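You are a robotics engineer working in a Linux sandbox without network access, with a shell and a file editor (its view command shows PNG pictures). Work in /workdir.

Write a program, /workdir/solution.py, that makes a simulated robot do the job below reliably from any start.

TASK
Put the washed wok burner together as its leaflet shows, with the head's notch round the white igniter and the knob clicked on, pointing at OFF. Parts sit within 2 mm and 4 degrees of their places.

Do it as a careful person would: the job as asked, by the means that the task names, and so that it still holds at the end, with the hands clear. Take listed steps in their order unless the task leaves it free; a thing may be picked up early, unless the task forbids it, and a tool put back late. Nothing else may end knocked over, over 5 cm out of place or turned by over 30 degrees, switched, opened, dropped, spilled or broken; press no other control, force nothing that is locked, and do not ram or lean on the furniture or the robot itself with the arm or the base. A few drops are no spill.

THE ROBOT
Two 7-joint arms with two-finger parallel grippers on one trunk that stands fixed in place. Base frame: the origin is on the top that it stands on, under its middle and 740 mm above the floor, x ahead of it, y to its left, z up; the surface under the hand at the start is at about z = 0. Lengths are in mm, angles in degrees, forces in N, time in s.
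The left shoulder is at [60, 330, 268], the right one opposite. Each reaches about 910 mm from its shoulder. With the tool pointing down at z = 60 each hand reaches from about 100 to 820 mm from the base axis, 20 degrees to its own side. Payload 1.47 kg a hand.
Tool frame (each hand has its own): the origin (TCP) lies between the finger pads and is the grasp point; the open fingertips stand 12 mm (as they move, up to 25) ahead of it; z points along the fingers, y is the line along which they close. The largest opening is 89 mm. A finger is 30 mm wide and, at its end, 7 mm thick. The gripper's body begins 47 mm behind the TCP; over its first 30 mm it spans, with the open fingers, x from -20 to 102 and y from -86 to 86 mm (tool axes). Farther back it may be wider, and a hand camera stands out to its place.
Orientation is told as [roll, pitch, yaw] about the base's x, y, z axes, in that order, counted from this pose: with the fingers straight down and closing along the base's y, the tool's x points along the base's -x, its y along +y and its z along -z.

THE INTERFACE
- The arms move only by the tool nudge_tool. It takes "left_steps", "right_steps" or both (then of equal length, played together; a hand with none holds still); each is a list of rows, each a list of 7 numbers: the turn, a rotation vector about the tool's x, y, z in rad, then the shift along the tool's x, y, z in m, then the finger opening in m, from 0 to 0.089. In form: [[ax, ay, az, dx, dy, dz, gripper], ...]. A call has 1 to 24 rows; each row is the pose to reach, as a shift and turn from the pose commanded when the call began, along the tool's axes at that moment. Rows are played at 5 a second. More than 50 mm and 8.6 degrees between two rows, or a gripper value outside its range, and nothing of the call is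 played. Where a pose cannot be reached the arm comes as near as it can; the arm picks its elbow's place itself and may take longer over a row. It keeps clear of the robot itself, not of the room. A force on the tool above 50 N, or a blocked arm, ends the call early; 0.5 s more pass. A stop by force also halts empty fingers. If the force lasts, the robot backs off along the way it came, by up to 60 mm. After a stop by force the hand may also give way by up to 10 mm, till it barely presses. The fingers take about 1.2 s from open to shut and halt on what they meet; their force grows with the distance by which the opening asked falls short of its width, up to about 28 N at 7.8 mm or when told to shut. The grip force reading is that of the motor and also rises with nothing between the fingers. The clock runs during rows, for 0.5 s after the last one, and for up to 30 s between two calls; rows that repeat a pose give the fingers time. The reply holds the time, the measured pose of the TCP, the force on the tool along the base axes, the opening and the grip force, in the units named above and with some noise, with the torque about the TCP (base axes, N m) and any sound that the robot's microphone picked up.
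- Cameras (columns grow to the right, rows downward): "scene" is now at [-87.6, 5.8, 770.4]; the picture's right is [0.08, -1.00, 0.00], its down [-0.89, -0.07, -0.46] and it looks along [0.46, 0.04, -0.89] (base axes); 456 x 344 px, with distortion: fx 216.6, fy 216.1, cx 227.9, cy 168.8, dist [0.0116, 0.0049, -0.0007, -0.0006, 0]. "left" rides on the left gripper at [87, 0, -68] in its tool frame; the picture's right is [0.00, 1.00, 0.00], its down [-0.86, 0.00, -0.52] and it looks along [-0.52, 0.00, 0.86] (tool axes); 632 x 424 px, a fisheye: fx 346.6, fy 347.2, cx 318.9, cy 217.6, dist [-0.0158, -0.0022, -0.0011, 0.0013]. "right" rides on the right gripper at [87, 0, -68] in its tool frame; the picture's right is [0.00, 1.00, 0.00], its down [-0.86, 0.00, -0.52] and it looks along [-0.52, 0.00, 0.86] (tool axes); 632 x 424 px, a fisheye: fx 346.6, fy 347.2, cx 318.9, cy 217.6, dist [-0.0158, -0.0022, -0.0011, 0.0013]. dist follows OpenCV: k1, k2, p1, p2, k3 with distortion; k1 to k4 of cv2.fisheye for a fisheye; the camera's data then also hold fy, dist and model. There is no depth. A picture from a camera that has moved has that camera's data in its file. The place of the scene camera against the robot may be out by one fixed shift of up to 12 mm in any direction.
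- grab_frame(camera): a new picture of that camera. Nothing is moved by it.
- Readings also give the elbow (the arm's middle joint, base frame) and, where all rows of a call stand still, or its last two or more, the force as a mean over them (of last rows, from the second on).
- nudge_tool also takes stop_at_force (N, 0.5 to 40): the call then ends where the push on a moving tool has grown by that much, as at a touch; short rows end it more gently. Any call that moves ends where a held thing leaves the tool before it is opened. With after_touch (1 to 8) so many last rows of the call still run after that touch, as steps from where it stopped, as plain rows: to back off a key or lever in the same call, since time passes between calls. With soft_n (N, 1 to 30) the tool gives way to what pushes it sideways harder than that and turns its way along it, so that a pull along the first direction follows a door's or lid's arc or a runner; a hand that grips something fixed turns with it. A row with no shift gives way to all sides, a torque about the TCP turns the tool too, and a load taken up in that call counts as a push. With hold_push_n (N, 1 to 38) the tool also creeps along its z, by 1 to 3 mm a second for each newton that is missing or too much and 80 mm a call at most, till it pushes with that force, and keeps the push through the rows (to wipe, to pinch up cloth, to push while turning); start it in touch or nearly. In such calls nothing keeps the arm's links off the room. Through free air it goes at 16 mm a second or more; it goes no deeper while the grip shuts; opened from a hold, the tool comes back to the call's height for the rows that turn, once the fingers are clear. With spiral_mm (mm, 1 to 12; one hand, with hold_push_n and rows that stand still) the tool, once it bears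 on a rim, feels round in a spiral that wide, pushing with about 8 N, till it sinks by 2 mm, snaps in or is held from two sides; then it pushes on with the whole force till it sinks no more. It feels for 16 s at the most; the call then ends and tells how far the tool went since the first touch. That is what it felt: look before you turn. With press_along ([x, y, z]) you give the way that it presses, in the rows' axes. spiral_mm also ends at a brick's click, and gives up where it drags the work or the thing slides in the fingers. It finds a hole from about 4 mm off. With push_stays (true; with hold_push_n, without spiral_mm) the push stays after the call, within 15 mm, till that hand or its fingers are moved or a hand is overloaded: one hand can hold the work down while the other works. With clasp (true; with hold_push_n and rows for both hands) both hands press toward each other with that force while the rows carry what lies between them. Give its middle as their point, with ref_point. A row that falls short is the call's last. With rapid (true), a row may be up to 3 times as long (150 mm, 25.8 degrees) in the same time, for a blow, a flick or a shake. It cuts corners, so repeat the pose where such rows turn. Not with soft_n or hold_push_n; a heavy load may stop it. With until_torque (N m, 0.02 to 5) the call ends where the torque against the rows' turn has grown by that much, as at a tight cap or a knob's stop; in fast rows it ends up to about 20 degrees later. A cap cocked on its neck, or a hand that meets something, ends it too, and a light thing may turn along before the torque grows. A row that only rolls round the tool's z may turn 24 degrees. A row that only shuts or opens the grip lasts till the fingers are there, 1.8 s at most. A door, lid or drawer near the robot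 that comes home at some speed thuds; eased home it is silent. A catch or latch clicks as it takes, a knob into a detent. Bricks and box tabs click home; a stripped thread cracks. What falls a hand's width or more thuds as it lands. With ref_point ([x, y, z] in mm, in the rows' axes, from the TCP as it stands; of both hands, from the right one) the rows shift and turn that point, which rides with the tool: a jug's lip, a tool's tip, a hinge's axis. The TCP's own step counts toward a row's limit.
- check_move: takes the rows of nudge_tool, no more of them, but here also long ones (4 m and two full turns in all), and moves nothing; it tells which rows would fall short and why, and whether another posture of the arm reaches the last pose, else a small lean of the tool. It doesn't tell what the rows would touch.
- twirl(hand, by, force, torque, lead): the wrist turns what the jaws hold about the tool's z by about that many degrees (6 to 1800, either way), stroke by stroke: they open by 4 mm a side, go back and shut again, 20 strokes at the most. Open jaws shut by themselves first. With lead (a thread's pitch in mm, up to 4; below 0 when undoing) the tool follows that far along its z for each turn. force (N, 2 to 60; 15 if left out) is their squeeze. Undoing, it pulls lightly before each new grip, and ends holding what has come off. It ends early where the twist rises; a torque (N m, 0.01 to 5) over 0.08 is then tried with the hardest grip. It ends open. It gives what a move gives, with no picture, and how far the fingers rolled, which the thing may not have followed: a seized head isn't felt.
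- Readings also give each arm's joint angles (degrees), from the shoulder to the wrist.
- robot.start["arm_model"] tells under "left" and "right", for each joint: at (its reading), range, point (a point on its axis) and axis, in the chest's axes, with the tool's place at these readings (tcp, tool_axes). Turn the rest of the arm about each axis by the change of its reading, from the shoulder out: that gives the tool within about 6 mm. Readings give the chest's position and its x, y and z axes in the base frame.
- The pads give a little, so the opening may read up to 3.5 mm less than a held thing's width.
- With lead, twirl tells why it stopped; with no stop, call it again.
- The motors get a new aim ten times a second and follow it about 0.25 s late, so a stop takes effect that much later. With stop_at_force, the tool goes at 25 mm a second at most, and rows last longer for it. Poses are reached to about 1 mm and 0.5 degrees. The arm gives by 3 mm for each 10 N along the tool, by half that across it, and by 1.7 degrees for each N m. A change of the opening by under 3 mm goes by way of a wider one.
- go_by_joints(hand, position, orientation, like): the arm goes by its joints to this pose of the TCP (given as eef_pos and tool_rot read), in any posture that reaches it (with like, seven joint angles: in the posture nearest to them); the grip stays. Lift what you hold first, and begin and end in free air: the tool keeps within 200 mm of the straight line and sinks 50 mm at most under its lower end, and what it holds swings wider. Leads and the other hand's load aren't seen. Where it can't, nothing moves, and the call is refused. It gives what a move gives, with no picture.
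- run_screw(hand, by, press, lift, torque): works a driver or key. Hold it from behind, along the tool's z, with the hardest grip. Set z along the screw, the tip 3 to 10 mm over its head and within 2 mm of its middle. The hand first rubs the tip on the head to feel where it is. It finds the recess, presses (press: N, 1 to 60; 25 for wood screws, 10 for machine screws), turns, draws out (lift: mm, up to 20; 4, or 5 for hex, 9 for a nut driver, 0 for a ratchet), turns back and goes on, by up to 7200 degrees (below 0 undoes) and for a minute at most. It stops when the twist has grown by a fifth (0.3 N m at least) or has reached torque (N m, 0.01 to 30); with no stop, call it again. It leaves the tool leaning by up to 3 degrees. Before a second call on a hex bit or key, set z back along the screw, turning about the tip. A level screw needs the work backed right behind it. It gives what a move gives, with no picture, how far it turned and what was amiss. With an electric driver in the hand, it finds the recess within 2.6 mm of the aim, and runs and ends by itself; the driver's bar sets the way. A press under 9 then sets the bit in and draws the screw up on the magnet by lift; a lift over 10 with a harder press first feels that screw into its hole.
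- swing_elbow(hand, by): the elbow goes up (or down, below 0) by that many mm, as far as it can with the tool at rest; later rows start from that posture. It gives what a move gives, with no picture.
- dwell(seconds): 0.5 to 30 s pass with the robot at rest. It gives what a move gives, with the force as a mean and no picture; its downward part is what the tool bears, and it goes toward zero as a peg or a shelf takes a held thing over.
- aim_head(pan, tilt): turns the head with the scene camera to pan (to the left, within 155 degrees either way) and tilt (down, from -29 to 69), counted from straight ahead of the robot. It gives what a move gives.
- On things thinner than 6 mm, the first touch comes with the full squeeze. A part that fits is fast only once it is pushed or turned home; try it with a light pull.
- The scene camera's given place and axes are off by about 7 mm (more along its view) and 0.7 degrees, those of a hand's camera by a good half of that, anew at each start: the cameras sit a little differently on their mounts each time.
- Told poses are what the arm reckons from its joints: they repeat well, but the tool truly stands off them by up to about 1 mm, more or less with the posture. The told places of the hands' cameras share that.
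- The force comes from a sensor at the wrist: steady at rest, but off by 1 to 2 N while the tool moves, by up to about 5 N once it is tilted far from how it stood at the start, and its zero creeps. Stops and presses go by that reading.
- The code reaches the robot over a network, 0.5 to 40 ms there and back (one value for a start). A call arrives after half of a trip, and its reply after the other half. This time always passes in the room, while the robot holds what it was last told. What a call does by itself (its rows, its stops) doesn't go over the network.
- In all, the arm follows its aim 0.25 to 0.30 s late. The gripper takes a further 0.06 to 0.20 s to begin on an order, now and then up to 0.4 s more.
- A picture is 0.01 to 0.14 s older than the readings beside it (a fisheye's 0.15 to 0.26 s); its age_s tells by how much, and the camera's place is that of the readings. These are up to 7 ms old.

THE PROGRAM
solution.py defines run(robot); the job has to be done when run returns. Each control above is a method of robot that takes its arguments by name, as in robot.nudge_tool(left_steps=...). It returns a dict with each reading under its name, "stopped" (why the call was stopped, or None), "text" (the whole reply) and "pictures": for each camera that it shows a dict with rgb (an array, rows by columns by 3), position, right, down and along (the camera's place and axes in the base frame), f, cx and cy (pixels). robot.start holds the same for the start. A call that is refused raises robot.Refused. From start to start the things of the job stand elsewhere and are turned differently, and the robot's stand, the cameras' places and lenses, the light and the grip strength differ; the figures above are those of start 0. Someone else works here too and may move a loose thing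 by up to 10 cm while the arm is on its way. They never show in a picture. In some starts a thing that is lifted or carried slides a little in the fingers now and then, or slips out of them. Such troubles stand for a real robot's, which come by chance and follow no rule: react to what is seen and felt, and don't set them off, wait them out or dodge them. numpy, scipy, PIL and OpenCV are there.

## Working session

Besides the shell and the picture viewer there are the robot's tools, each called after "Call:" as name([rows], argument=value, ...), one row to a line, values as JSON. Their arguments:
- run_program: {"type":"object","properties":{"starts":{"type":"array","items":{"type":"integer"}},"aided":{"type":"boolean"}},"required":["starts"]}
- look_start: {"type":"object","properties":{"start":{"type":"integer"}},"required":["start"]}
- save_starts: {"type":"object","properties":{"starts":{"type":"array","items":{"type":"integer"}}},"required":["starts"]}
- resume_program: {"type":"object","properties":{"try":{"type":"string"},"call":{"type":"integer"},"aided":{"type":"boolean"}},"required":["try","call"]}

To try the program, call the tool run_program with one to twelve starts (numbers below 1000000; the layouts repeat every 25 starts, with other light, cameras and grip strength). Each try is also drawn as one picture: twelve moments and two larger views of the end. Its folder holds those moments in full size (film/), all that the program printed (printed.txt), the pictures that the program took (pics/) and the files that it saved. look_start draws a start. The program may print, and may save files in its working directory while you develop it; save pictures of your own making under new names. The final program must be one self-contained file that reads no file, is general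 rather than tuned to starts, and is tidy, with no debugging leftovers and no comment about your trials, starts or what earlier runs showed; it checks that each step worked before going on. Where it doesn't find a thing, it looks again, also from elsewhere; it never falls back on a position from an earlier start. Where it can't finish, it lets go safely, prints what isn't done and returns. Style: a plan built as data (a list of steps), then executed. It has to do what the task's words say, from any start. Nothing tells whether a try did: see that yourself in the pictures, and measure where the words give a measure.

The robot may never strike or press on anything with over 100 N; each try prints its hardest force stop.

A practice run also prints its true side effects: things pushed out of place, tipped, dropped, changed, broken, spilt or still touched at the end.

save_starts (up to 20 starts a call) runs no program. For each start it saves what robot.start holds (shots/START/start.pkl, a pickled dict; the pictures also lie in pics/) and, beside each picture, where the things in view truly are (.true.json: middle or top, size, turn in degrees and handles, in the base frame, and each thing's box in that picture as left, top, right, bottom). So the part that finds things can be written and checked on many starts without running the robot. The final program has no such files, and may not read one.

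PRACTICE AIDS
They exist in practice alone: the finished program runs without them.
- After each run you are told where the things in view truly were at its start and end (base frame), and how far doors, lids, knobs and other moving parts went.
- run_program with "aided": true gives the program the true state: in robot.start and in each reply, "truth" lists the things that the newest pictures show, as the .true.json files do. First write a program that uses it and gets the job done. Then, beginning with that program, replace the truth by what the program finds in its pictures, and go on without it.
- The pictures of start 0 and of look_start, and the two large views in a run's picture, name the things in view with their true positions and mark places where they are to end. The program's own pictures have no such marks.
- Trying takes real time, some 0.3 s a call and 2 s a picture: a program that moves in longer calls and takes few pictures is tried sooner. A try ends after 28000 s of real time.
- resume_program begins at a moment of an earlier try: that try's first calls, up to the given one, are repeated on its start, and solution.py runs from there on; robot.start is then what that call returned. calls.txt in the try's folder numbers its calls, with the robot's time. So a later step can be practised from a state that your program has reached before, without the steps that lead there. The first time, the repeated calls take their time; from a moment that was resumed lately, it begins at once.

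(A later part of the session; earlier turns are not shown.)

Call:
run_program(starts=[0,1,17], aided=true)

```text
start 0: the program ran to its end; ended at 194 s after 128 calls; force stops 0; side effects: none; picture: runs/013_start0/film.png
truly, at the start (base frame, mm): wok burner body middle [331.0, 40.0, 44.0], turned -90.0 degrees; drip pan middle [442.0, -187.0, 17.0], turned -90.0 degrees; burner head middle [107.0, -115.0, 17.0], turned 74.0 degrees; large brass flame ring middle [232.0, 538.0, 12.0], turned 12.0 degrees; black ring cover middle [182.0, 285.0, 11.0], turned -1.0 degrees; small brass flame crown middle [237.0, 430.0, 17.0], turned -120.0 degrees; small black burner cap middle [470.0, 195.0, 14.0], turned 46.0 degrees; square iron grate middle [494.0, 457.0, 32.0], turned 137.0 degrees; iron wok ring middle [389.0, -439.0, 24.0], turned -31.0 degrees; gas knob middle [123.0, -220.0, 14.0], turned -26.0 degrees; wok burner leaflet middle [642.0, 40.0, 133.0], turned -90.0 degrees; grate board middle [372.0, 355.0, 5.0], turned -90.0 degrees; burner board middle [372.0, -275.0, 5.0], turned -90.0 degrees
truly, at the end (base frame, mm): wok burner body middle [331.0, 40.0, 44.0], turned -90.0 degrees; drip pan middle [349.0, 40.0, 63.0], turned 16.0 degrees; burner head middle [349.0, 40.0, 72.0], turned -90.0 degrees; large brass flame ring middle [232.0, 538.0, 12.0], turned 12.0 degrees; black ring cover middle [182.0, 285.0, 11.0], turned -1.0 degrees; small brass flame crown middle [237.0, 430.0, 17.0], turned -120.0 degrees; small black burner cap middle [470.0, 195.0, 14.0], turned 46.0 degrees; square iron grate middle [494.0, 457.0, 32.0], turned 137.0 degrees; iron wok ring middle [389.0, -439.0, 24.0], turned -31.0 degrees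; gas knob middle [123.0, -220.0, 14.0], turned -26.0 degrees
14] at [348.5  44.1  86.3] t0.5 y-180.0 | ERR [0.6 1.  0.3] yaw 0.0 true tilt 0
[112 p26]   burner [0.76 0.58] [ 0.22  0.27 -0.18  0.16 -0.09  0.01] [[-0.2, 0.1]]
[113 p26]   entry [-0.09 -0.11  0.21  0.21  0.04 -0.01]
[114 p26]   felt [0.23 0.39 0.25 0.01]
[116 p27]   held 0.69 change [ 0.12  0.15 -0.1  -0.   -0.01  0.  ] at [349.5  41.4  55.1] t0.0 y-180.0 | ERR [0.5 1.4 0.1] yaw 0.0 true tilt 0
[116 p27]   burner [0.8  0.54] [ 0.23  0.05 -0.05  0.15 -0.2  -0.  ] [[-0.2, 0.2]]
[116 p27]   lowered drop 0 True seen [0.21 0.07 0.21 0.03] [-0.1 -0.3 -0.1]
[122 p28]   burner [0.73 0.64] [ 0.22  0.09  0.04  0.17 -0.21  0.02] [[-0.2, 0.3]]
[122 p28]   check 1 0.78 [0.21 0.18 0.21 0.01] at [349.2  41.4  55.3] t0.3 y180.0 | ERR [0.3 1.4 0.3] yaw -0.0 true tilt 0
[126 p29]   burner [0.81 0.68] [ 0.31 -0.09  0.79  0.04 -0.07  0.04] [[-0.3, 0.4]]
[126 p29]   check 2 0.59 [ 0.39 -0.05  0.12  0.08] at [349.5  41.3  55.1] t0.2 y179.9 | ERR [0.5 1.4 0.1] yaw -0.1 true tilt 0
done: put on the burner head
[126 p29] == brass flame ring 126 189.7
[126 p29]   choose left cost 5.9 hold cost 0.0 up 0 yaw -150 tilt 7
brass flame ring: the left arm does not reach
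[128 p29] == brass flame ring 128 194.3
[128 p29]   choose left cost 5.3 hold cost 0.0 up 0 yaw -150 tilt 7
brass flame ring: the left arm does not reach
[128 p29] == brass flame ring 128 194.3
[128 p29]   choose left cost 5.3 hold cost 0.0 up 0 yaw -150 tilt 7
brass flame ring: the left arm does not reach
[128 p29] == brass flame ring 128 194.3
[128 p29]   choose left cost 5.3 hold cost 0.0 up 0 yaw -150 tilt 7
brass flame ring: the left arm does not reach
[128 p29] == brass flame ring 128 194.3
[128 p29]   choose left cost 5.3 hold cost 0.0 up 0 yaw -150 tilt 7
brass flame ring: the left arm does not reach
[128 p29] == brass flame ring 128 194.3
[128 p29]   choose left cost 5.3 hold cost 0.0 up 0 yaw -150 tilt 7
brass flame ring: the left arm does not reach
[128 p29] == brass flame ring 128 194.3
[128 p29]   choose left cost 5.3 hold cost 0.0 up 0 yaw -150 tilt 7
brass flame ring: the left arm does not reach
[128 p29] == brass flame ring 128 194.3
[128 p29]   choose left cost 5.3 hold cost 0.0 up 0 yaw -150 tilt 7
brass flame ring: the left arm does not reach
Stopped, as the brass flame ring does not go on. Not done: put on the brass flame ring; put on the black ring cover; put on the brass flame crown; put on the black burner cap; put on the square grate; put on the wok ring; put on the gas knob; take the hands away

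start 1: the program ran to its end; ended at 488 s after 358 calls; force stops 0; side effects: none; picture: runs/013_start1/film.png
truly, at the start (base frame, mm): wok burner body middle [343.0, 94.0, 44.0], turned -90.0 degrees; drip pan middle [425.0, -137.0, 17.0], turned -88.0 degrees; burner head middle [259.0, -132.0, 26.0], turned 2.0 degrees; large brass flame ring middle [210.0, 533.0, 16.0], turned -19.0 degrees; black ring cover middle [175.0, 367.0, 11.0], turned 93.0 degrees; small brass flame crown middle [468.0, 364.0, 17.0], turned 165.0 degrees; small black burner cap middle [299.0, 312.0, 14.0], turned -7.0 degrees; square iron grate middle [504.0, 520.0, 32.0], turned 165.0 degrees; iron wok ring middle [452.0, -393.0, 24.0], turned -58.0 degrees; gas knob middle [263.0, -219.0, 23.0], turned -152.0 degrees; burner board middle [358.0, -227.0, 5.0], turned -88.0 degrees; wok burner leaflet middle [642.0, 90.0, 133.0], turned -90.0 degrees; grate board middle [366.0, 432.0, 5.0], turned -91.0 degrees
truly, at the end (base frame, mm): wok burner body middle [343.0, 94.0, 44.0], turned -90.0 degrees; drip pan middle [361.0, 95.0, 63.0], turned -73.0 degrees; burner head middle [360.0, 94.0, 72.0], turned -89.0 degrees; large brass flame ring middle [361.0, 95.0, 84.0], turned -34.0 degrees; black ring cover middle [360.0, 96.0, 89.0], turned 54.0 degrees; small black burner cap middle [361.0, 94.0, 92.0], turned -36.0 degrees; square iron grate middle [360.0, 94.0, 83.0], turned -179.0 degrees; iron wok ring middle [360.0, 95.0, 118.0], turned 1.0 degrees; gas knob middle [238.0, 33.0, 71.0], turned -90.0 degrees
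-0.7], [0.2, 0.2]]
[318 p67]   entry [ 0.4  -0.02 -0.2  -0.07 -0.14 -0.06]
[319 p67]   felt [0.42 0.48 0.16 0.15]
[321 p68]   held 0.78 change [-0.1   0.02 -0.19  0.04  0.07  0.04] at [360.   93.  103.5] t0.2 y90.4 | ERR [ 0.  -1.9  0.5] yaw -0.6 true tilt 0
[321 p68]   burner [0.51 0.6  0.27 0.56 0.78 0.7  0.84 0.7 ] [-0.18 -0.53  0.11  0.03 -0.03 -0.17] [[0.3, 0.6], [-0.2, -0.3], [0.8, 0.8], [-0.1, 2.1], [0.6, 0.3], [0.8, -0.8], [0.2, 0.2]]
[321 p68]   lowered drop 0 True seen [0.27 0.45 0.16 0.15] [-0.2 -0.5 -2.7]
[327 p69]   burner [0.64 0.69 0.36 0.52 0.79 0.66 0.74 0.72] [-0.21 -0.6   0.17 -0.01 -0.06 -0.17] [[0.3, 0.5], [-0.2, -0.4], [0.8, 0.9], [-0.2, 2.1], [0.6, 0.2], [0.9, -0.8], [0.2, 0.2]]
[327 p69]   check 1 0.8 [0.54 0.35 0.07 0.08] at [360.3  93.8 103.3] t0.1 y90.5 | ERR [ 0.3 -1.1  0.3] yaw -0.5 true tilt 0
done: put on the wok ring
[327 p69] == gas knob 327 442.2
[327 p69]   choose left cost 1.6 hold cost 0.0 up 0 yaw 142 tilt 10
[332 p70]   recognise gas knob 1 0.75 at [ 262.9 -219.3    9. ] t0.4 y-60.3 | ERR [-0.2 -0.4  0. ] yaw 1.7 true tilt 0
[332 p70]   choose left cost 1.4 hold cost 0.0 up 0 yaw 120 tilt 0
[335 p71]   recognise gas knob 2 0.75 at [ 262.7 -219.5    9.3] t0.4 y-60.7 | ERR [-0.4 -0.4  0.3] yaw 1.3 true tilt 0
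[335 p71]   choose left cost 1.2 hold cost 0.0 up 0 yaw 119 tilt 0
[338 p71]   down short 0.5 [ 0.13  0.34 -0.53 -0.16 -0.25  0.12]
[339 p71]   gripped 12.0 11.9
[343 p72]   held 0.81 change [-0.09 -0.44 -0.02 -0.27 -0.05 -0.11] at [ 262.3 -219.1  149.4] t0.3 y-60.8 | ERR [ 0.3 -0.  -0.6] yaw 0.2 true tilt 0
[347 p73]   held 0.81 change [ 0.07 -1.13  0.29 -0.    0.18 -0.19] at [236.8  32.2  83.8] t0.3 y-0.2 | ERR [-0.1 -0.8  0.8] yaw -0.2 true tilt 1
[347 p73]   burner [0.73 0.62 0.15 0.28 0.62 0.   0.67 0.7  0.6 ] [ 0.16  0.28  0.16 -0.05 -0.17  0.21] [[0.1, 0.7], [-0.2, -0.1], [0.8, 0.9], [-0.2, 2.1], [0.6, 0.2], [0.9, -0.5], [0.3, -0.0], [-0.1, 0.7]]
[348 p73]   entry [ 0.18 -0.41 -0.04  0.08  0.12  0.04]
[349 p73] EXTRA {'heard': 'snap'}
[349 p73]   felt [0.71 0.04 0.22 0.04]
[350 p73]   click [ 0.46 -0.33 -0.04] True [ 0.8 -0.9  0.1]
[356 p74]   burner [0.75 0.63 0.25 0.33 0.67 0.   0.73 0.73 0.7 ] [ 0.07  0.41 -0.01 -0.04 -0.11  0.19] [[0.1, 0.8], [-0.3, 0.0], [0.7, 1.0], [-0.2, 2.1], [0.6, 0.2], [0.8, -0.4], [0.4, -0.2], [-0.2, 0.7]]
[356 p74]   check 1 0.67 [1.06 0.45 0.58 0.83] at [237.8  33.2  58. ] t0.6 y-0.7 | ERR [-0.2  0.3  1. ] yaw -0.7 true tilt 0
done: put on the gas knob
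done: take the hands away

start 17: the program ran to its end; ended at 227 s after 184 calls; force stops 0; side effects: none; picture: runs/013_start17/film.png
truly, at the start (base frame, mm): wok burner body middle [299.0, 30.0, 44.0], turned -90.0 degrees; drip pan middle [405.0, -211.0, 17.0], turned -90.0 degrees; burner head middle [223.0, -230.0, 26.0], turned 10.0 degrees; large brass flame ring middle [329.0, 368.0, 16.0], turned 40.0 degrees; black ring cover middle [181.0, 318.0, 11.0], turned 178.0 degrees; small brass flame crown middle [203.0, 180.0, 13.0], turned -177.0 degrees; small black burner cap middle [400.0, 203.0, 14.0], turned -137.0 degrees; square iron grate middle [526.0, 457.0, 32.0], turned -101.0 degrees; iron wok ring middle [491.0, -413.0, 24.0], turned -46.0 degrees; gas knob middle [288.0, -361.0, 23.0], turned 10.0 degrees; burner board middle [334.0, -298.0, 5.0], turned -90.0 degrees; grate board middle [372.0, 355.0, 5.0], turned -90.0 degrees; wok burner leaflet middle [648.0, 57.0, 133.0], turned -90.0 degrees
truly, at the end (base frame, mm): wok burner body middle [299.0, 30.0, 44.0], turned -90.0 degrees; drip pan middle [317.0, 31.0, 63.0], turned -150.0 degrees; burner head middle [317.0, 30.0, 72.0], turned -90.0 degrees; large brass flame ring middle [318.0, 31.0, 84.0], turned 54.0 degrees; black ring cover middle [181.0, 318.0, 11.0], turned 178.0 degrees; small brass flame crown middle [203.0, 180.0, 13.0], turned -177.0 degrees; small black burner cap middle [400.0, 203.0, 14.0], turned -137.0 degrees; square iron grate middle [525.0, 458.0, 32.0], turned -101.0 degrees; iron wok ring middle [491.0, -413.0, 24.0], turned -46.0 degrees; gas knob middle [288.0, -361.0, 23.0], turned 10.0 degrees
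hold cost 0.0 up 0 yaw -120 tilt 7
[158 p33] REFUSED go_by_joints it found no way there; nothing moved [-29. -78.   3. 174.  10.  90.  51.]
[160 p33] REFUSED go_by_joints it found no way there; nothing moved [-29. -78.   3. 174.  10.  90.  51.]
[162 p33] REFUSED go_by_joints it found no way there; nothing moved [-29. -78.   3. 174.  10.  90.  51.]
black ring cover: the left arm finds no way
[162 p33] == black ring cover 162 214.4
[162 p33]   choose right cost 9.1 hold cost 0.0 up 0 yaw -120 tilt 7
[163 p33] REFUSED go_by_joints it found no way there; nothing moved [-29. -78.   3. 174.  10.  90.  51.]
[165 p33] REFUSED go_by_joints it found no way there; nothing moved [-29. -78.   3. 174.  10.  90.  51.]
[167 p33] REFUSED go_by_joints it found no way there; nothing moved [-29. -78.   3. 174.  10.  90.  51.]
black ring cover: the left arm finds no way
[167 p33] == black ring cover 167 216.9
[167 p33]   choose right cost 9.1 hold cost 0.0 up 0 yaw -120 tilt 7
[168 p33] REFUSED go_by_joints it found no way there; nothing moved [-29. -78.   3. 174.  10.  90.  51.]
[170 p33] REFUSED go_by_joints it found no way there; nothing moved [-29. -78.   3. 174.  10.  90.  51.]
[172 p33] REFUSED go_by_joints it found no way there; nothing moved [-29. -78.   3. 174.  10.  90.  51.]
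black ring cover: the left arm finds no way
[172 p33] == black ring cover 172 219.5
[172 p33]   choose right cost 9.1 hold cost 0.0 up 0 yaw -120 tilt 7
[173 p33] REFUSED go_by_joints it found no way there; nothing moved [-29. -78.   3. 174.  10.  90.  51.]
[175 p33] REFUSED go_by_joints it found no way there; nothing moved [-29. -78.   3. 174.  10.  90.  51.]
[177 p33] REFUSED go_by_joints it found no way there; nothing moved [-29. -78.   3. 174.  10.  90.  51.]
black ring cover: the left arm finds no way
[177 p33] == black ring cover 177 222.1
[177 p33]   choose right cost 9.1 hold cost 0.0 up 0 yaw -120 tilt 7
[178 p33] REFUSED go_by_joints it found no way there; nothing moved [-29. -78.   3. 174.  10.  90.  51.]
[180 p33] REFUSED go_by_joints it found no way there; nothing moved [-29. -78.   3. 174.  10.  90.  51.]
[182 p33] REFUSED go_by_joints it found no way there; nothing moved [-29. -78.   3. 174.  10.  90.  51.]
black ring cover: the left arm finds no way
Stopped, as the black ring cover does not go on. Not done: put on the black ring cover; put on the brass flame crown; put on the black burner cap; put on the square grate; put on the wok ring; put on the gas knob; take the hands away
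```

```bash
cd /workdir; ls; ls dev; wc -l dev/*.py solution.py; cat dev/build.py; cat dev/devtools.py
```

```text
dev
pics
runs
shots
solution.py
start0
base0.py
build.py
camlib.py
col.py
crop.py
devtools.py
finding.py
id2.py
id3.py
id4.py
id_body.py
id_parts.py
ident.py
job.py
kin.py
kin_test.py
mont.py
motion.py
motion_old.py
parts.py
reach.py
restore.py
show.py
solids.py
t_cal.py
t_find.py
t_like.py
t_plan.py
vision.py
x3.py
x4.py
x5.py
x6.py
x7.py
    62 dev/base0.py
    12 dev/build.py
    26 dev/camlib.py
    30 dev/col.py
    14 dev/crop.py
    45 dev/devtools.py
   111 dev/finding.py
    23 dev/id2.py
    13 dev/id3.py
    29 dev/id4.py
    16 dev/id_body.py
    44 dev/id_parts.py
   112 dev/ident.py
   499 dev/job.py
   146 dev/kin.py
    15 dev/kin_test.py
    19 dev/mont.py
   295 dev/motion.py
   225 dev/motion_old.py
   109 dev/parts.py
    35 dev/reach.py
    12 dev/restore.py
    33 dev/show.py
   147 dev/solids.py
    26 dev/t_cal.py
    22 dev/t_find.py
     8 dev/t_like.py
    40 dev/t_plan.py
   215 dev/vision.py
    23 dev/x3.py
    80 dev/x4.py
    91 dev/x5.py
    19 dev/x6.py
    16 dev/x7.py
  1575 solution.py
  4187 total
"""python3 dev/build.py [dev] [extra modules]: joins the modules into solution.py"""
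import sys,re
dev='dev' in sys.argv[1:]
mods='kin solids vision motion parts finding job'.split()+(['devtools'] if dev else [])+[a for a in sys.argv[1:] if a!='dev' and not a.endswith('.py')]
out=[]
for m in mods:
    s=open('/workdir/dev/%s.py'%m).read()
    s=re.sub(r'^from (kin|solids|vision|motion|parts|finding|job|devtools) import \*\n','',s,flags=re.M)
    if not dev: s=re.sub(r'^.*#dev\n','',s,flags=re.M)
    out.append(s.strip('\n'))
target=([a for a in sys.argv[1:] if a.endswith('.py')]+['/workdir/solution.py'])[0]
open(target,'w').write('\n\n\n'.join(out)+'\n')
import pickle as _pickle, time as _time
np.set_printoptions(precision=2, suppress=True, linewidth=200)
_T = {}
_J = []
_NAMES = {'drip pan': 'drip pan', 'burner head': 'burner head', 'brass flame ring': 'large brass flame ring', 'black ring cover': 'black ring cover',
          'brass flame crown': 'small brass flame crown', 'black burner cap': 'small black burner cap', 'square grate': 'square iron grate',
          'wok ring': 'iron wok ring', 'gas knob': 'gas knob'}
def LOG(*a):
    print('[%d p%d]' % (_J[0].rig.calls if _J else 0, _T.get('n', 0)), *[round(float(x), 2) if isinstance(x, (float, np.floating)) else x for x in a], flush=True)
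def TW(frame):
    return to_twist(frame) * (1, 1, 1, 57.3, 57.3, 57.3)
def ERR(part, thing):
    f = thing.frame; t = _T.get(_NAMES[part.name])
    s = 'at %s t%.1f y%.1f' % (f[:3, 3].round(1), tilt_of(f), yaw_of(f))
    if not t: return s
    c = apply(f, UP * t['size'][2] / 2) - t['centre']
    y = wrap(yaw_of(f) - t['yaw'] - {'burner head': -90, 'gas knob': 90}.get(part.name, 0), part.period) if part.period else 0
    return s + ' | ERR %s yaw %.1f true tilt %d' % (c.round(1), y, t['tilt'])
def DEV(job):
    _J[:] = [job]; robot = job.rig.robot
    def look(self):
        self.rig.call('dwell', seconds=0.5)
        r = robot.grab_frame(camera=self.side); self.rig.calls += 1
        for t in r.get('truth') or []:
            if 'size' in t: _T[t['name']] = t
        r['reply'] = {k: v for k, v in self.rig.reply.items() if k != 'pictures'}
        r['state'] = dict(mount=self.mount, body=job.body, fitted={p.name: f for p, f in job.fitted.items()}, loose={p.name: t.frame for p, t in job.loose.items()},
                          part=self.part and self.part.name, held=self.held, call=self.rig.calls, mounts={s: h.mount for s, h in job.hands.items()},
                          wall=job.room.left_wall, leaflet=job.room.tall['leaflet'].frame)
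        _T['n'] = _T.get('n', 0) + 1
        _pickle.dump(r, open('p%03d.pkl' % _T['n'], 'wb'))
        view = View(r['pictures'][self.side], self.mount)
        view.hand = [Thing(hand_shape(self.width), self.tool)]
        return view
    Hand.look = look
    def call(self, control, **arguments):
        self.calls += 1
        try: self.reply = getattr(robot, control)(**arguments)
        except robot.Refused as e:
            LOG('REFUSED', control, str(e)[:150], np.round(arguments.get('like', 0))); raise
        if self.reply['stopped'] and 'as much as was asked' not in self.reply['stopped']: LOG('STOPPED', control, self.reply['stopped'][:200])
        extra = {k: v for k, v in self.reply.items() if not k.startswith(('left', 'right', 'chest', 'head', 'text', 'truth', 'time', 'stopped', 'pictures'))}
        if extra: LOG('EXTRA', extra)
        return self.reply['stopped']
    Rig.call = call
```

```bash
cd /workdir; cat dev/kin.py dev/motion.py
```

```text
import heapq
from contextlib import suppress
from itertools import product

import cv2
import numpy as np
from scipy import ndimage
from scipy.optimize import least_squares
from scipy.spatial.transform import Rotation

# ---------------------------------------------------------------- poses

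UP = np.array([0.0, 0.0, 1.0])
TOOL_DOWN = np.diag([-1.0, 1.0, -1.0])


def pose(rot=np.eye(3), pos=(0, 0, 0)):
    out = np.eye(4)
    out[:3, :3], out[:3, 3] = rot, pos
    return out


def shift(x=0.0, y=0.0, z=0.0):
    return pose(pos=(x, y, z))


def spin(axis, degrees):
    """Rotation matrices about one axis (0, 1, 2 for x, y, z), for any array of angles."""
    angle = np.radians(degrees)
    i, j = (axis + 1) % 3, (axis + 2) % 3
    out = np.zeros(np.shape(angle) + (3, 3))
    out[..., axis, axis] = 1
    out[..., i, i] = out[..., j, j] = np.cos(angle)
    out[..., j, i], out[..., i, j] = np.sin(angle), -np.sin(angle)
    return out


def turn(axis, degrees):
    return pose(spin(axis, degrees))


def inverse(frame):
    return pose(frame[:3, :3].T, -frame[:3, :3].T @ frame[:3, 3])


def apply(frame, points):
    return np.asarray(points, float) @ frame[:3, :3].T + frame[:3, 3]


def from_twist(twist):
    return pose(Rotation.from_rotvec(twist[3:]).as_matrix(), twist[:3])


def to_twist(frame):
    return np.r_[frame[:3, 3], Rotation.from_matrix(frame[:3, :3]).as_rotvec()]


def unit(vectors):
    return vectors / (np.linalg.norm(vectors, axis=-1, keepdims=True) + 1e-12)


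def wrap(degrees, period=360.0):
    return (degrees + period / 2) % period - period / 2


def yaw_of(frame):
    return np.degrees(np.arctan2(frame[1, 0] - frame[0, 1], frame[0, 0] + frame[1, 1]))


def tilt_of(frame):
    return np.degrees(np.arccos(np.clip(abs(frame[2, 2]), 0, 1)))


def distance(a, b):
    return np.linalg.norm(a[:3, 3] - b[:3, 3])


# ---------------------------------------------------------------- the arm's geometry

JOINT_AXES = (2, 1, 2, 1, 2, 1, 2)
LINKS = np.array([[0, 0, 0], [0, 0, 0], [52.5, 0, 293], [-77.5, 0, 342.5],
                  [0, 0, 0], [-76, 0, 97], [0, 0, 149.8]])
FLANGE_TO_TOOL = np.diag([-1.0, -1.0, 1.0])
JOINT_SIGNS = {'left': np.array([-1, 1, -1, 1, -1, 1, -1]), 'right': np.ones(7)}
# Balls that enclose the links: link, x, y, z, radius.
LINK_BALLS = np.array(
    [[1, 0, y, z, 52] for y in (-40, 40) for z in (0, 70)] + [[2, 0, 0, z, 50] for z in (140, 210)]
    + [[3, x, y, z, 50] for y in (-45, 45) for x, z in ((0, 0), (-55, 30))]
    + [[3, -77.5, 0, z, 45] for z in (70, 120, 170, 220)]
    + [[4, 0, y, z, r] for y in (-42, 42) for z, r in ((0, 44), (-60, 30))]
    + [[5, -76, 0, z, 44] for z in (0, 45, 90)] + [[5, -35, 0, 0, 42]], float)


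class Chain:
    """Forward and inverse kinematics of one arm."""

    def __init__(self, side, start):
        model = start['arm_model'][side]
        self.shoulder = np.add(model['point'][0], start['chest position'])
        self.low, self.high = np.array(model['range'], float).T
        self.signs = JOINT_SIGNS[side]

    def frames(self, joints):
        joints = np.atleast_2d(joints) * self.signs
        rot, pos, out = np.eye(3), np.tile(self.shoulder, (len(joints), 1)), []
        for i, axis in enumerate(JOINT_AXES):
            rot = rot @ spin(axis, joints[:, i])
            out.append((rot, pos))
            pos = pos + rot @ LINKS[i]
        return out + [(rot @ FLANGE_TO_TOOL, pos)]

    def tool(self, joints):
        rot, pos = self.frames(joints)[-1]
        return pose(rot[0], pos[0])

    def balls(self, frames):
        return np.stack([frames[int(b[0])][0] @ b[1:4] + frames[int(b[0])][1] for b in LINK_BALLS], 1)

    def margin(self, joints):
        return np.minimum(joints - self.low, self.high - joints).min(-1)

    def postures(self, tool, step=5.0):
        """All postures that reach a tool pose, with the last joint swept in steps."""
        q7 = np.arange(self.low[6], self.high[6], step)
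        r6 = tool[:3, :3] @ FLANGE_TO_TOOL @ spin(2, -q7)
        wrist = tool[:3, 3] - self.shoulder - r6 @ (LINKS[5] + LINKS[6])
        upper, fore = np.linalg.norm(LINKS[2:4], axis=1)
        bend = ((wrist ** 2).sum(1) - upper ** 2 - fore ** 2) / (2 * upper * fore)
        straight = np.degrees(np.arccos(unit(LINKS[2]) @ unit(LINKS[3])))
        q4 = straight + np.degrees(np.arccos(np.clip(bend, -1, 1)))
        v = spin(1, -q4) @ LINKS[2] + LINKS[3]
        u = np.einsum('nji,nj->ni', r6, wrist)
        sine = -u[:, 1] / v[:, 0]
        solvable = (abs(bend) < 0.985) & (abs(sine) < 1)
        first = np.degrees(np.arcsin(np.clip(sine, -1, 1)))
        out = []
        for q5 in (first, 180 - first):
            q6 = np.degrees(np.arctan2(v[:, 0] * np.cos(np.radians(q5)), v[:, 2]) - np.arctan2(u[:, 0], u[:, 2]))
            r3 = r6 @ spin(1, -q6) @ spin(2, -q5) @ spin(1, -q4)
            for s in (1, -1):
                q1 = np.degrees(np.arctan2(s * r3[:, 1, 2], s * r3[:, 0, 2]))
                q2 = s * np.degrees(np.arccos(np.clip(r3[:, 2, 2], -1, 1)))
                q3 = np.degrees(np.arctan2(s * r3[:, 2, 1], -s * r3[:, 2, 0]))
                out.append(np.stack([q1, q2, q3, q4, wrap(q5), wrap(q6), q7], 1)[solvable] * self.signs)
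        out = np.concatenate(out)
        return out[self.margin(out) > 2]
from vision import *
# ---------------------------------------------------------------- moving

OPEN = 89.0
CLUTTER_HEIGHT = 64.0
CAMERA = pose(np.array([[0, 1, 0], [-0.8563, 0, -0.5165], [-0.5165, 0, 0.8563]]).T, (87, 0, -68))


class Trouble(Exception):
    """A step did not work out."""


class Lost(Trouble):
    """A part is nowhere to be seen."""


def finger_reach(width):
    """How far the fingertips stand ahead of the TCP at this opening."""
    return np.sqrt(55.0 ** 2 - (width / 2 - 9) ** 2) - 30.0


def hand_balls(width):
    """Balls that enclose the gripper, in the tool frame: x, y, z, radius."""
    tip, half = finger_reach(width), width / 2
    fingers = [(x, side * (half + r), tip - back, r) for side in (-1, 1) for x in (-11.5, 0, 11.5)
               for back, r in ((3.5, 3.5), (11, 4), (21, 5), (33, 6))]
    knuckles = [(0, side * (half + out), tip - back, 17) for side in (-1, 1) for out, back in ((15, 52), (26, 66))]
    palm = [(0, y, z, 40) for y in (-25, 25) for z in (-88, -125)] + [(82, 0, -72, 26), (50, 0, -84, 30)]
    return np.array(fingers + knuckles + palm, float)


def hand_gap(things, tool, widths):
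    """The least distance of the gripper, at any of these openings, from the table and from some things."""
    corners = [(x, side * (width / 2 + out), finger_reach(width), 0) for width in widths
               for x in (-15, -7.5, 0, 7.5, 15) for side in (-1, 1) for out in (0, 3.5, 7)]
    balls = np.concatenate([corners] + [hand_balls(width) for width in widths])
    centres = apply(tool, balls[:, :3])
    near = [thing.gap(centres) for thing in things if distance(thing.frame, tool) < 280]
    return (np.min([centres[:, 2]] + near, 0) - balls[:, 3]).min()


def hand_shape(width):
    """What the fingers hide from the hand's camera."""
    tip, half = finger_reach(width), width / 2
    return Shape([box(-x, x, half - inner, half + outer, tip - back, tip - front, HIDDEN, turn(2, angle))
                  for angle in (0, 180) for x, inner, outer, back, front in ((16.5, 1.5, 10, 40, -1.5), (20, 1.5, 42, 90, 36))])


def gap_to_rod(points, a, b, radius):
    a, way = np.asarray(a, float), np.subtract(b, a)
    share = np.clip((points - a) @ way / (way @ way), 0, 1)
    return np.linalg.norm(points - a - share[..., None] * way, axis=-1) - radius


def camera_at(target, yaw, slant, reach, raised=8.0):
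    """The tool pose whose camera sees a target from this far, slanting by so much from straight above."""
    rot = spin(2, yaw) @ spin(1, 31 - raised - slant) @ TOOL_DOWN
    sight = spin(2, yaw) @ spin(1, -slant) @ -UP
    return pose(rot, np.asarray(target) - reach * sight - rot @ CAMERA[:3, 3])


class Room:
    """What the arms have to keep clear of: the walls, whatever lies on the table, and what stands taller."""

    def __init__(self):
        self.left_wall, self.back_wall = 510.0, 720.0
        self.tall = {}

    def gap(self, points, low):
        """Distance of points from the room; with low, from the bare table instead of what may lie on it."""
        walls = np.minimum(self.left_wall - points[..., 1], self.back_wall - points[..., 0])
        return np.min([points[..., 2] - ~low * CLUTTER_HEIGHT, walls] + [t.gap(points) for t in self.tall.values()], 0)


class Hand:
    """One arm with its gripper and camera."""

    def __init__(self, rig, side):
        self.rig, self.side = rig, side
        self.chain = Chain(side, rig.robot.start)
        self.mount = np.eye(4)          # the camera's error of place
        self.aim = self.tool            # the pose last commanded
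        self.last_choice = self.tool    # the hold last planned, which the next plan keeps to if nothing speaks against it
        self.order = OPEN
        self.take(None)
        self.rest, self.parked = None, False

    def reading(self, name):
        return np.array(self.rig.reply[f'{self.side}_{name}'], float)

    @property
    def tool(self):
        rot = Rotation.from_euler('xyz', self.reading('tool_rot'), degrees=True).as_matrix()
        return pose(rot @ TOOL_DOWN, self.reading('eef_pos'))

    @property
    def joints(self):
        return self.reading('joint angles')

    @property
    def width(self):
        return float(self.reading('grip_width'))

    @property
    def other(self):
        return self.rig.hands['left' if self.side == 'right' else 'right']

    def take(self, part, frame=None):
        """Notes what the hand holds: the part, its frame in the tool's, and balls round its underside."""
        self.part, self.held, self.load = part, frame, np.zeros((0, 4))
        if part:
            rim = spin(2, np.arange(0, 360, 30))[:, :, 0] * part.radius
            self.load, self.grasp = np.c_[apply(frame, rim + UP * 2), np.full(len(rim), 2)], self.width

    def has_load(self):
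        return self.width > max(self.grasp - 6, self.grasp / 2)

    def check_load(self):
        if self.part and not self.has_load():
            raise Trouble('it slipped out of the fingers')

    def bearing(self, point):
        """The tool's yaw at which the last joint is in the middle of its range over a point."""
        x, y = np.asarray(point)[:2] - self.chain.shoulder[:2]
        return 180 + np.degrees(np.arctan2(y, x))

    def stretch(self, tool):
        """A cost for reaching far."""
        return (np.linalg.norm(tool[:3, 3] - self.chain.shoulder) / 600) ** 4

    def balls(self, joints, width=None):
        """Centres and radii of the balls round the arm, the gripper and its load."""
        frames = self.chain.frames(joints)
        own = np.r_[hand_balls(self.width if width is None else width), self.load]
        rot, pos = frames[-1]
        ends = np.einsum('nij,bj->nbi', rot, own[:, :3]) + pos[:, None]
        return np.concatenate([self.chain.balls(frames), ends], 1), np.r_[LINK_BALLS[:, 4], own[:, 3]]

    def clearance(self, joints, width, working, others):
        """For each posture, its least distance from the room, itself and the other arm in the posture given.

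        A working hand may be down among the things.
        """
        centres, radii = self.balls(joints, width)
        links = np.r_[LINK_BALLS[:, 0], np.full(len(radii) - len(LINK_BALLS), 7)]
        gaps = self.rig.room.gap(centres, working & (links == 7))
        if working:
            gaps[:, links == 7] = self.rig.room.left_wall - centres[:, links == 7, 1] + 6
        gaps = np.minimum(gaps, gap_to_rod(centres, (10, 0, 0), (-40, 0, 700), 35))
        for hand in self.rig.hands.values():
            column = gap_to_rod(centres, hand.chain.shoulder * (1, 1, 0), hand.chain.shoulder, 45)
            gaps = np.minimum(gaps, np.where((links > 3) | (hand is not self), column, np.inf))
        inner, outer = links < 3, links > 3
        folded = np.linalg.norm(centres[:, outer, None] - centres[:, None, inner], axis=-1) - radii[inner]
        gaps[:, outer] = np.minimum(gaps[:, outer], folded.min(-1) - 5)
        if others is not None:
            places, sizes = self.other.balls(others, OPEN)
            apart = np.linalg.norm(centres[:, :, None] - places[0, sizes > 10], axis=-1) - sizes[sizes > 10]
            gaps = np.minimum(gaps, apart.min(-1) - 10)
        return (gaps - radii).min(1)

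    def best_posture(self, tool, width=None, working=False, need=12.0):
        """The most relaxed clear posture for a tool pose and its strain, or None and infinity."""
        found = self.chain.postures(tool, 4.0)
        found = found[(abs(found[:, [0, 2, 4, 6]]) < (135, 110, 100, 164)).all(1)]
        strain = ((found[:, [2, 4]] / 45) ** 2).sum(1) + (found[:, 6] / 150) ** 4
        strain += (np.maximum(0, 14 - self.chain.margin(found)) / 7) ** 2 + (np.maximum(0, 22 - abs(found[:, 5])) / 10) ** 2
        found, strain = found[np.argsort(strain)[:12]], np.sort(strain)[:12]
        if not len(found):
            return None, np.inf
        clear = self.clearance(found, width, working, self.other.rest)
        strain = np.where(clear > need, strain + (np.maximum(0, 35 - clear) / 20) ** 2, np.inf)
        return (found[strain.argmin()], strain.min()) if np.isfinite(strain.min()) else (None, np.inf)

    def passable(self, a, b, lean):
        """Whether the straight way between two postures keeps clear and leans the tool no more than allowed."""
        share = np.linspace(0, 1, int(abs(b - a).max() / 3) + 3)[:, None]
        way = a + share * (b - a)
        if -self.chain.frames(way)[-1][0][:, 2, 2].max() < np.cos(np.radians(lean)):
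            return False
        clear = self.clearance(way, self.width, False, self.other.joints)
        return bool((clear >= np.minimum(15, np.interp(share[:, 0], (0, 1), clear[[0, -1]]) - 5)).all())

    def route(self, goal, direct):
        """Postures that lead to a goal through free air."""
        start, rng = self.joints, np.random.default_rng(self.rig.calls)
        ends = [self.chain.tool(start), self.chain.tool(goal)]
        lean = max(tilt_of(ends[0]), tilt_of(ends[1])) + (15 if len(self.load) else 35)
        if direct and self.passable(start, goal, lean):
            return [goal]
        first, last = [], []
        for tries in range(240):
            share, scatter = rng.random(), 12 + tries / 2
            tool = self.chain.tool(start + share * (goal - start))
            place = (ends[0] + share * (ends[1] - ends[0]))[:3, 3] + scatter * (rng.normal(0, 1, 3) + UP)
            stop, _ = self.best_posture(pose(spin(2, yaw_of(tool @ pose(TOOL_DOWN))) @ TOOL_DOWN, place), need=20)
            if stop is not None:
                joins = self.passable(start, stop, lean), self.passable(stop, goal, lean)
                if all(joins):
                    return [stop, goal]
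                first, last = first + [stop] * joins[0], last + [stop] * joins[1]
        for a in first[:12]:
            for b in last[:12]:
                if self.passable(a, b, lean):
                    return [a, b, goal]
        raise Trouble(f'there is no free way for the {self.side} arm')

    def follow(self, route):
        """Goes through some postures in short legs; tells whether the robot took them all."""
        for stop in route:
            start = self.joints
            legs = int(np.ceil(abs((stop - start) * (1, 1, 1, 1, 1, 1, 0.4)).max() / 55))
            for leg in range(1, legs + 1):
                joints = start + (stop - start) * leg / legs
                tool = self.chain.tool(joints)
                angles = Rotation.from_matrix(tool[:3, :3] @ TOOL_DOWN).as_euler('xyz', degrees=True)
                try:
                    stopped = self.rig.call('go_by_joints', hand=self.side, position=tool[:3, 3].tolist(),
                                            orientation=angles.tolist(), like=joints.tolist())
                except self.rig.robot.Refused:
                    return False
                self.aim, self.parked = self.tool if stopped else tool, False
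                self.check_load()
                if stopped:
                    raise Trouble(f'the {self.side} arm stopped on its way: {stopped}')
        return True

    def travel(self, goal):
        """Goes to a posture through free air."""
        if goal is None:
            raise Trouble(f'the {self.side} arm does not reach')
        if not any(self.follow(self.route(goal, direct)) for direct in (True, False, False)):
            raise Trouble(f'the {self.side} arm finds no way')

    def park(self):
        """Goes up and out of the other arm's way."""
        if not self.parked:
            self.travel(self.rest)
            self.parked = True

    def play(self, twists, **options):
        rows = [[*map(float, t[3:]), *map(float, t[:3] / 1000), self.order / 1000] for t in twists]
        try:
            return self.rig.call('nudge_tool', **{f'{self.side}_steps': rows}, **options)
        except self.rig.robot.Refused as refusal:
            raise Trouble(f'a move was refused: {refusal}') from None

    def move(self, target, step=20.0, **options):
        """Goes straight to a tool pose; gives the reason if it was stopped."""
        twist = to_twist(inverse(self.aim) @ target)
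        count = int(np.clip(np.ceil(max(np.linalg.norm(twist[:3]) / step, np.degrees(np.linalg.norm(twist[3:])) / 4)), 1, 24))
        stopped = self.play([twist * k / count for k in range(1, count + 1)], **options)
        gone = apply(inverse(self.aim), self.tool[:3, 3]) @ twist[:3] / (twist[:3] @ twist[:3] + 1e-6)
        self.aim = self.aim @ from_twist(twist * (np.clip(gone, 0, 1) if stopped else 1))
        if distance(self.aim, self.tool) > 12:
            self.aim = self.tool
        self.check_load()
        return stopped

    def rise(self, height):
        """Goes straight up till the fingertips and the load are at least this high."""
        lowest = min(apply(self.tool, b[:3])[2] - b[3] for b in np.r_[hand_balls(self.width), self.load])
        if lowest < height:
            self.move(shift(z=height - lowest) @ self.aim, step=12)

    def press(self, force, **options):
        """Pushes straight down with a force."""
        self.play([np.zeros(6)] * 4, hold_push_n=force, press_along=(-self.tool[2, :3]).tolist(), **options)
        self.aim = self.tool

    def grip(self, width):
        self.order = float(np.clip(width, 0, OPEN))
        self.play([np.zeros(6)] * 2)

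    def look(self):
        self.rig.call('dwell', seconds=0.5)
        view = View(self.rig.robot.grab_frame(camera=self.side)['pictures'][self.side], self.mount)
        view.hand = [Thing(hand_shape(self.width), self.tool)]
        return view


class Rig:
    """The robot, its latest readings and what is known of the room."""

    def __init__(self, robot):
        self.robot, self.reply, self.calls, self.room = robot, robot.start, 0, Room()
        self.hands = {side: Hand(self, side) for side in ('left', 'right')}
        for hand in self.hands.values():
            hand.rest = hand.best_posture(pose(spin(2, 180) @ TOOL_DOWN, hand.chain.shoulder + (270, 0, 200)))[0]

    def call(self, control, **arguments):
        """Works a control and keeps its readings; gives the reason if it was stopped."""
        self.calls += 1
        self.reply = getattr(self.robot, control)(**arguments)
        return self.reply['stopped']
```

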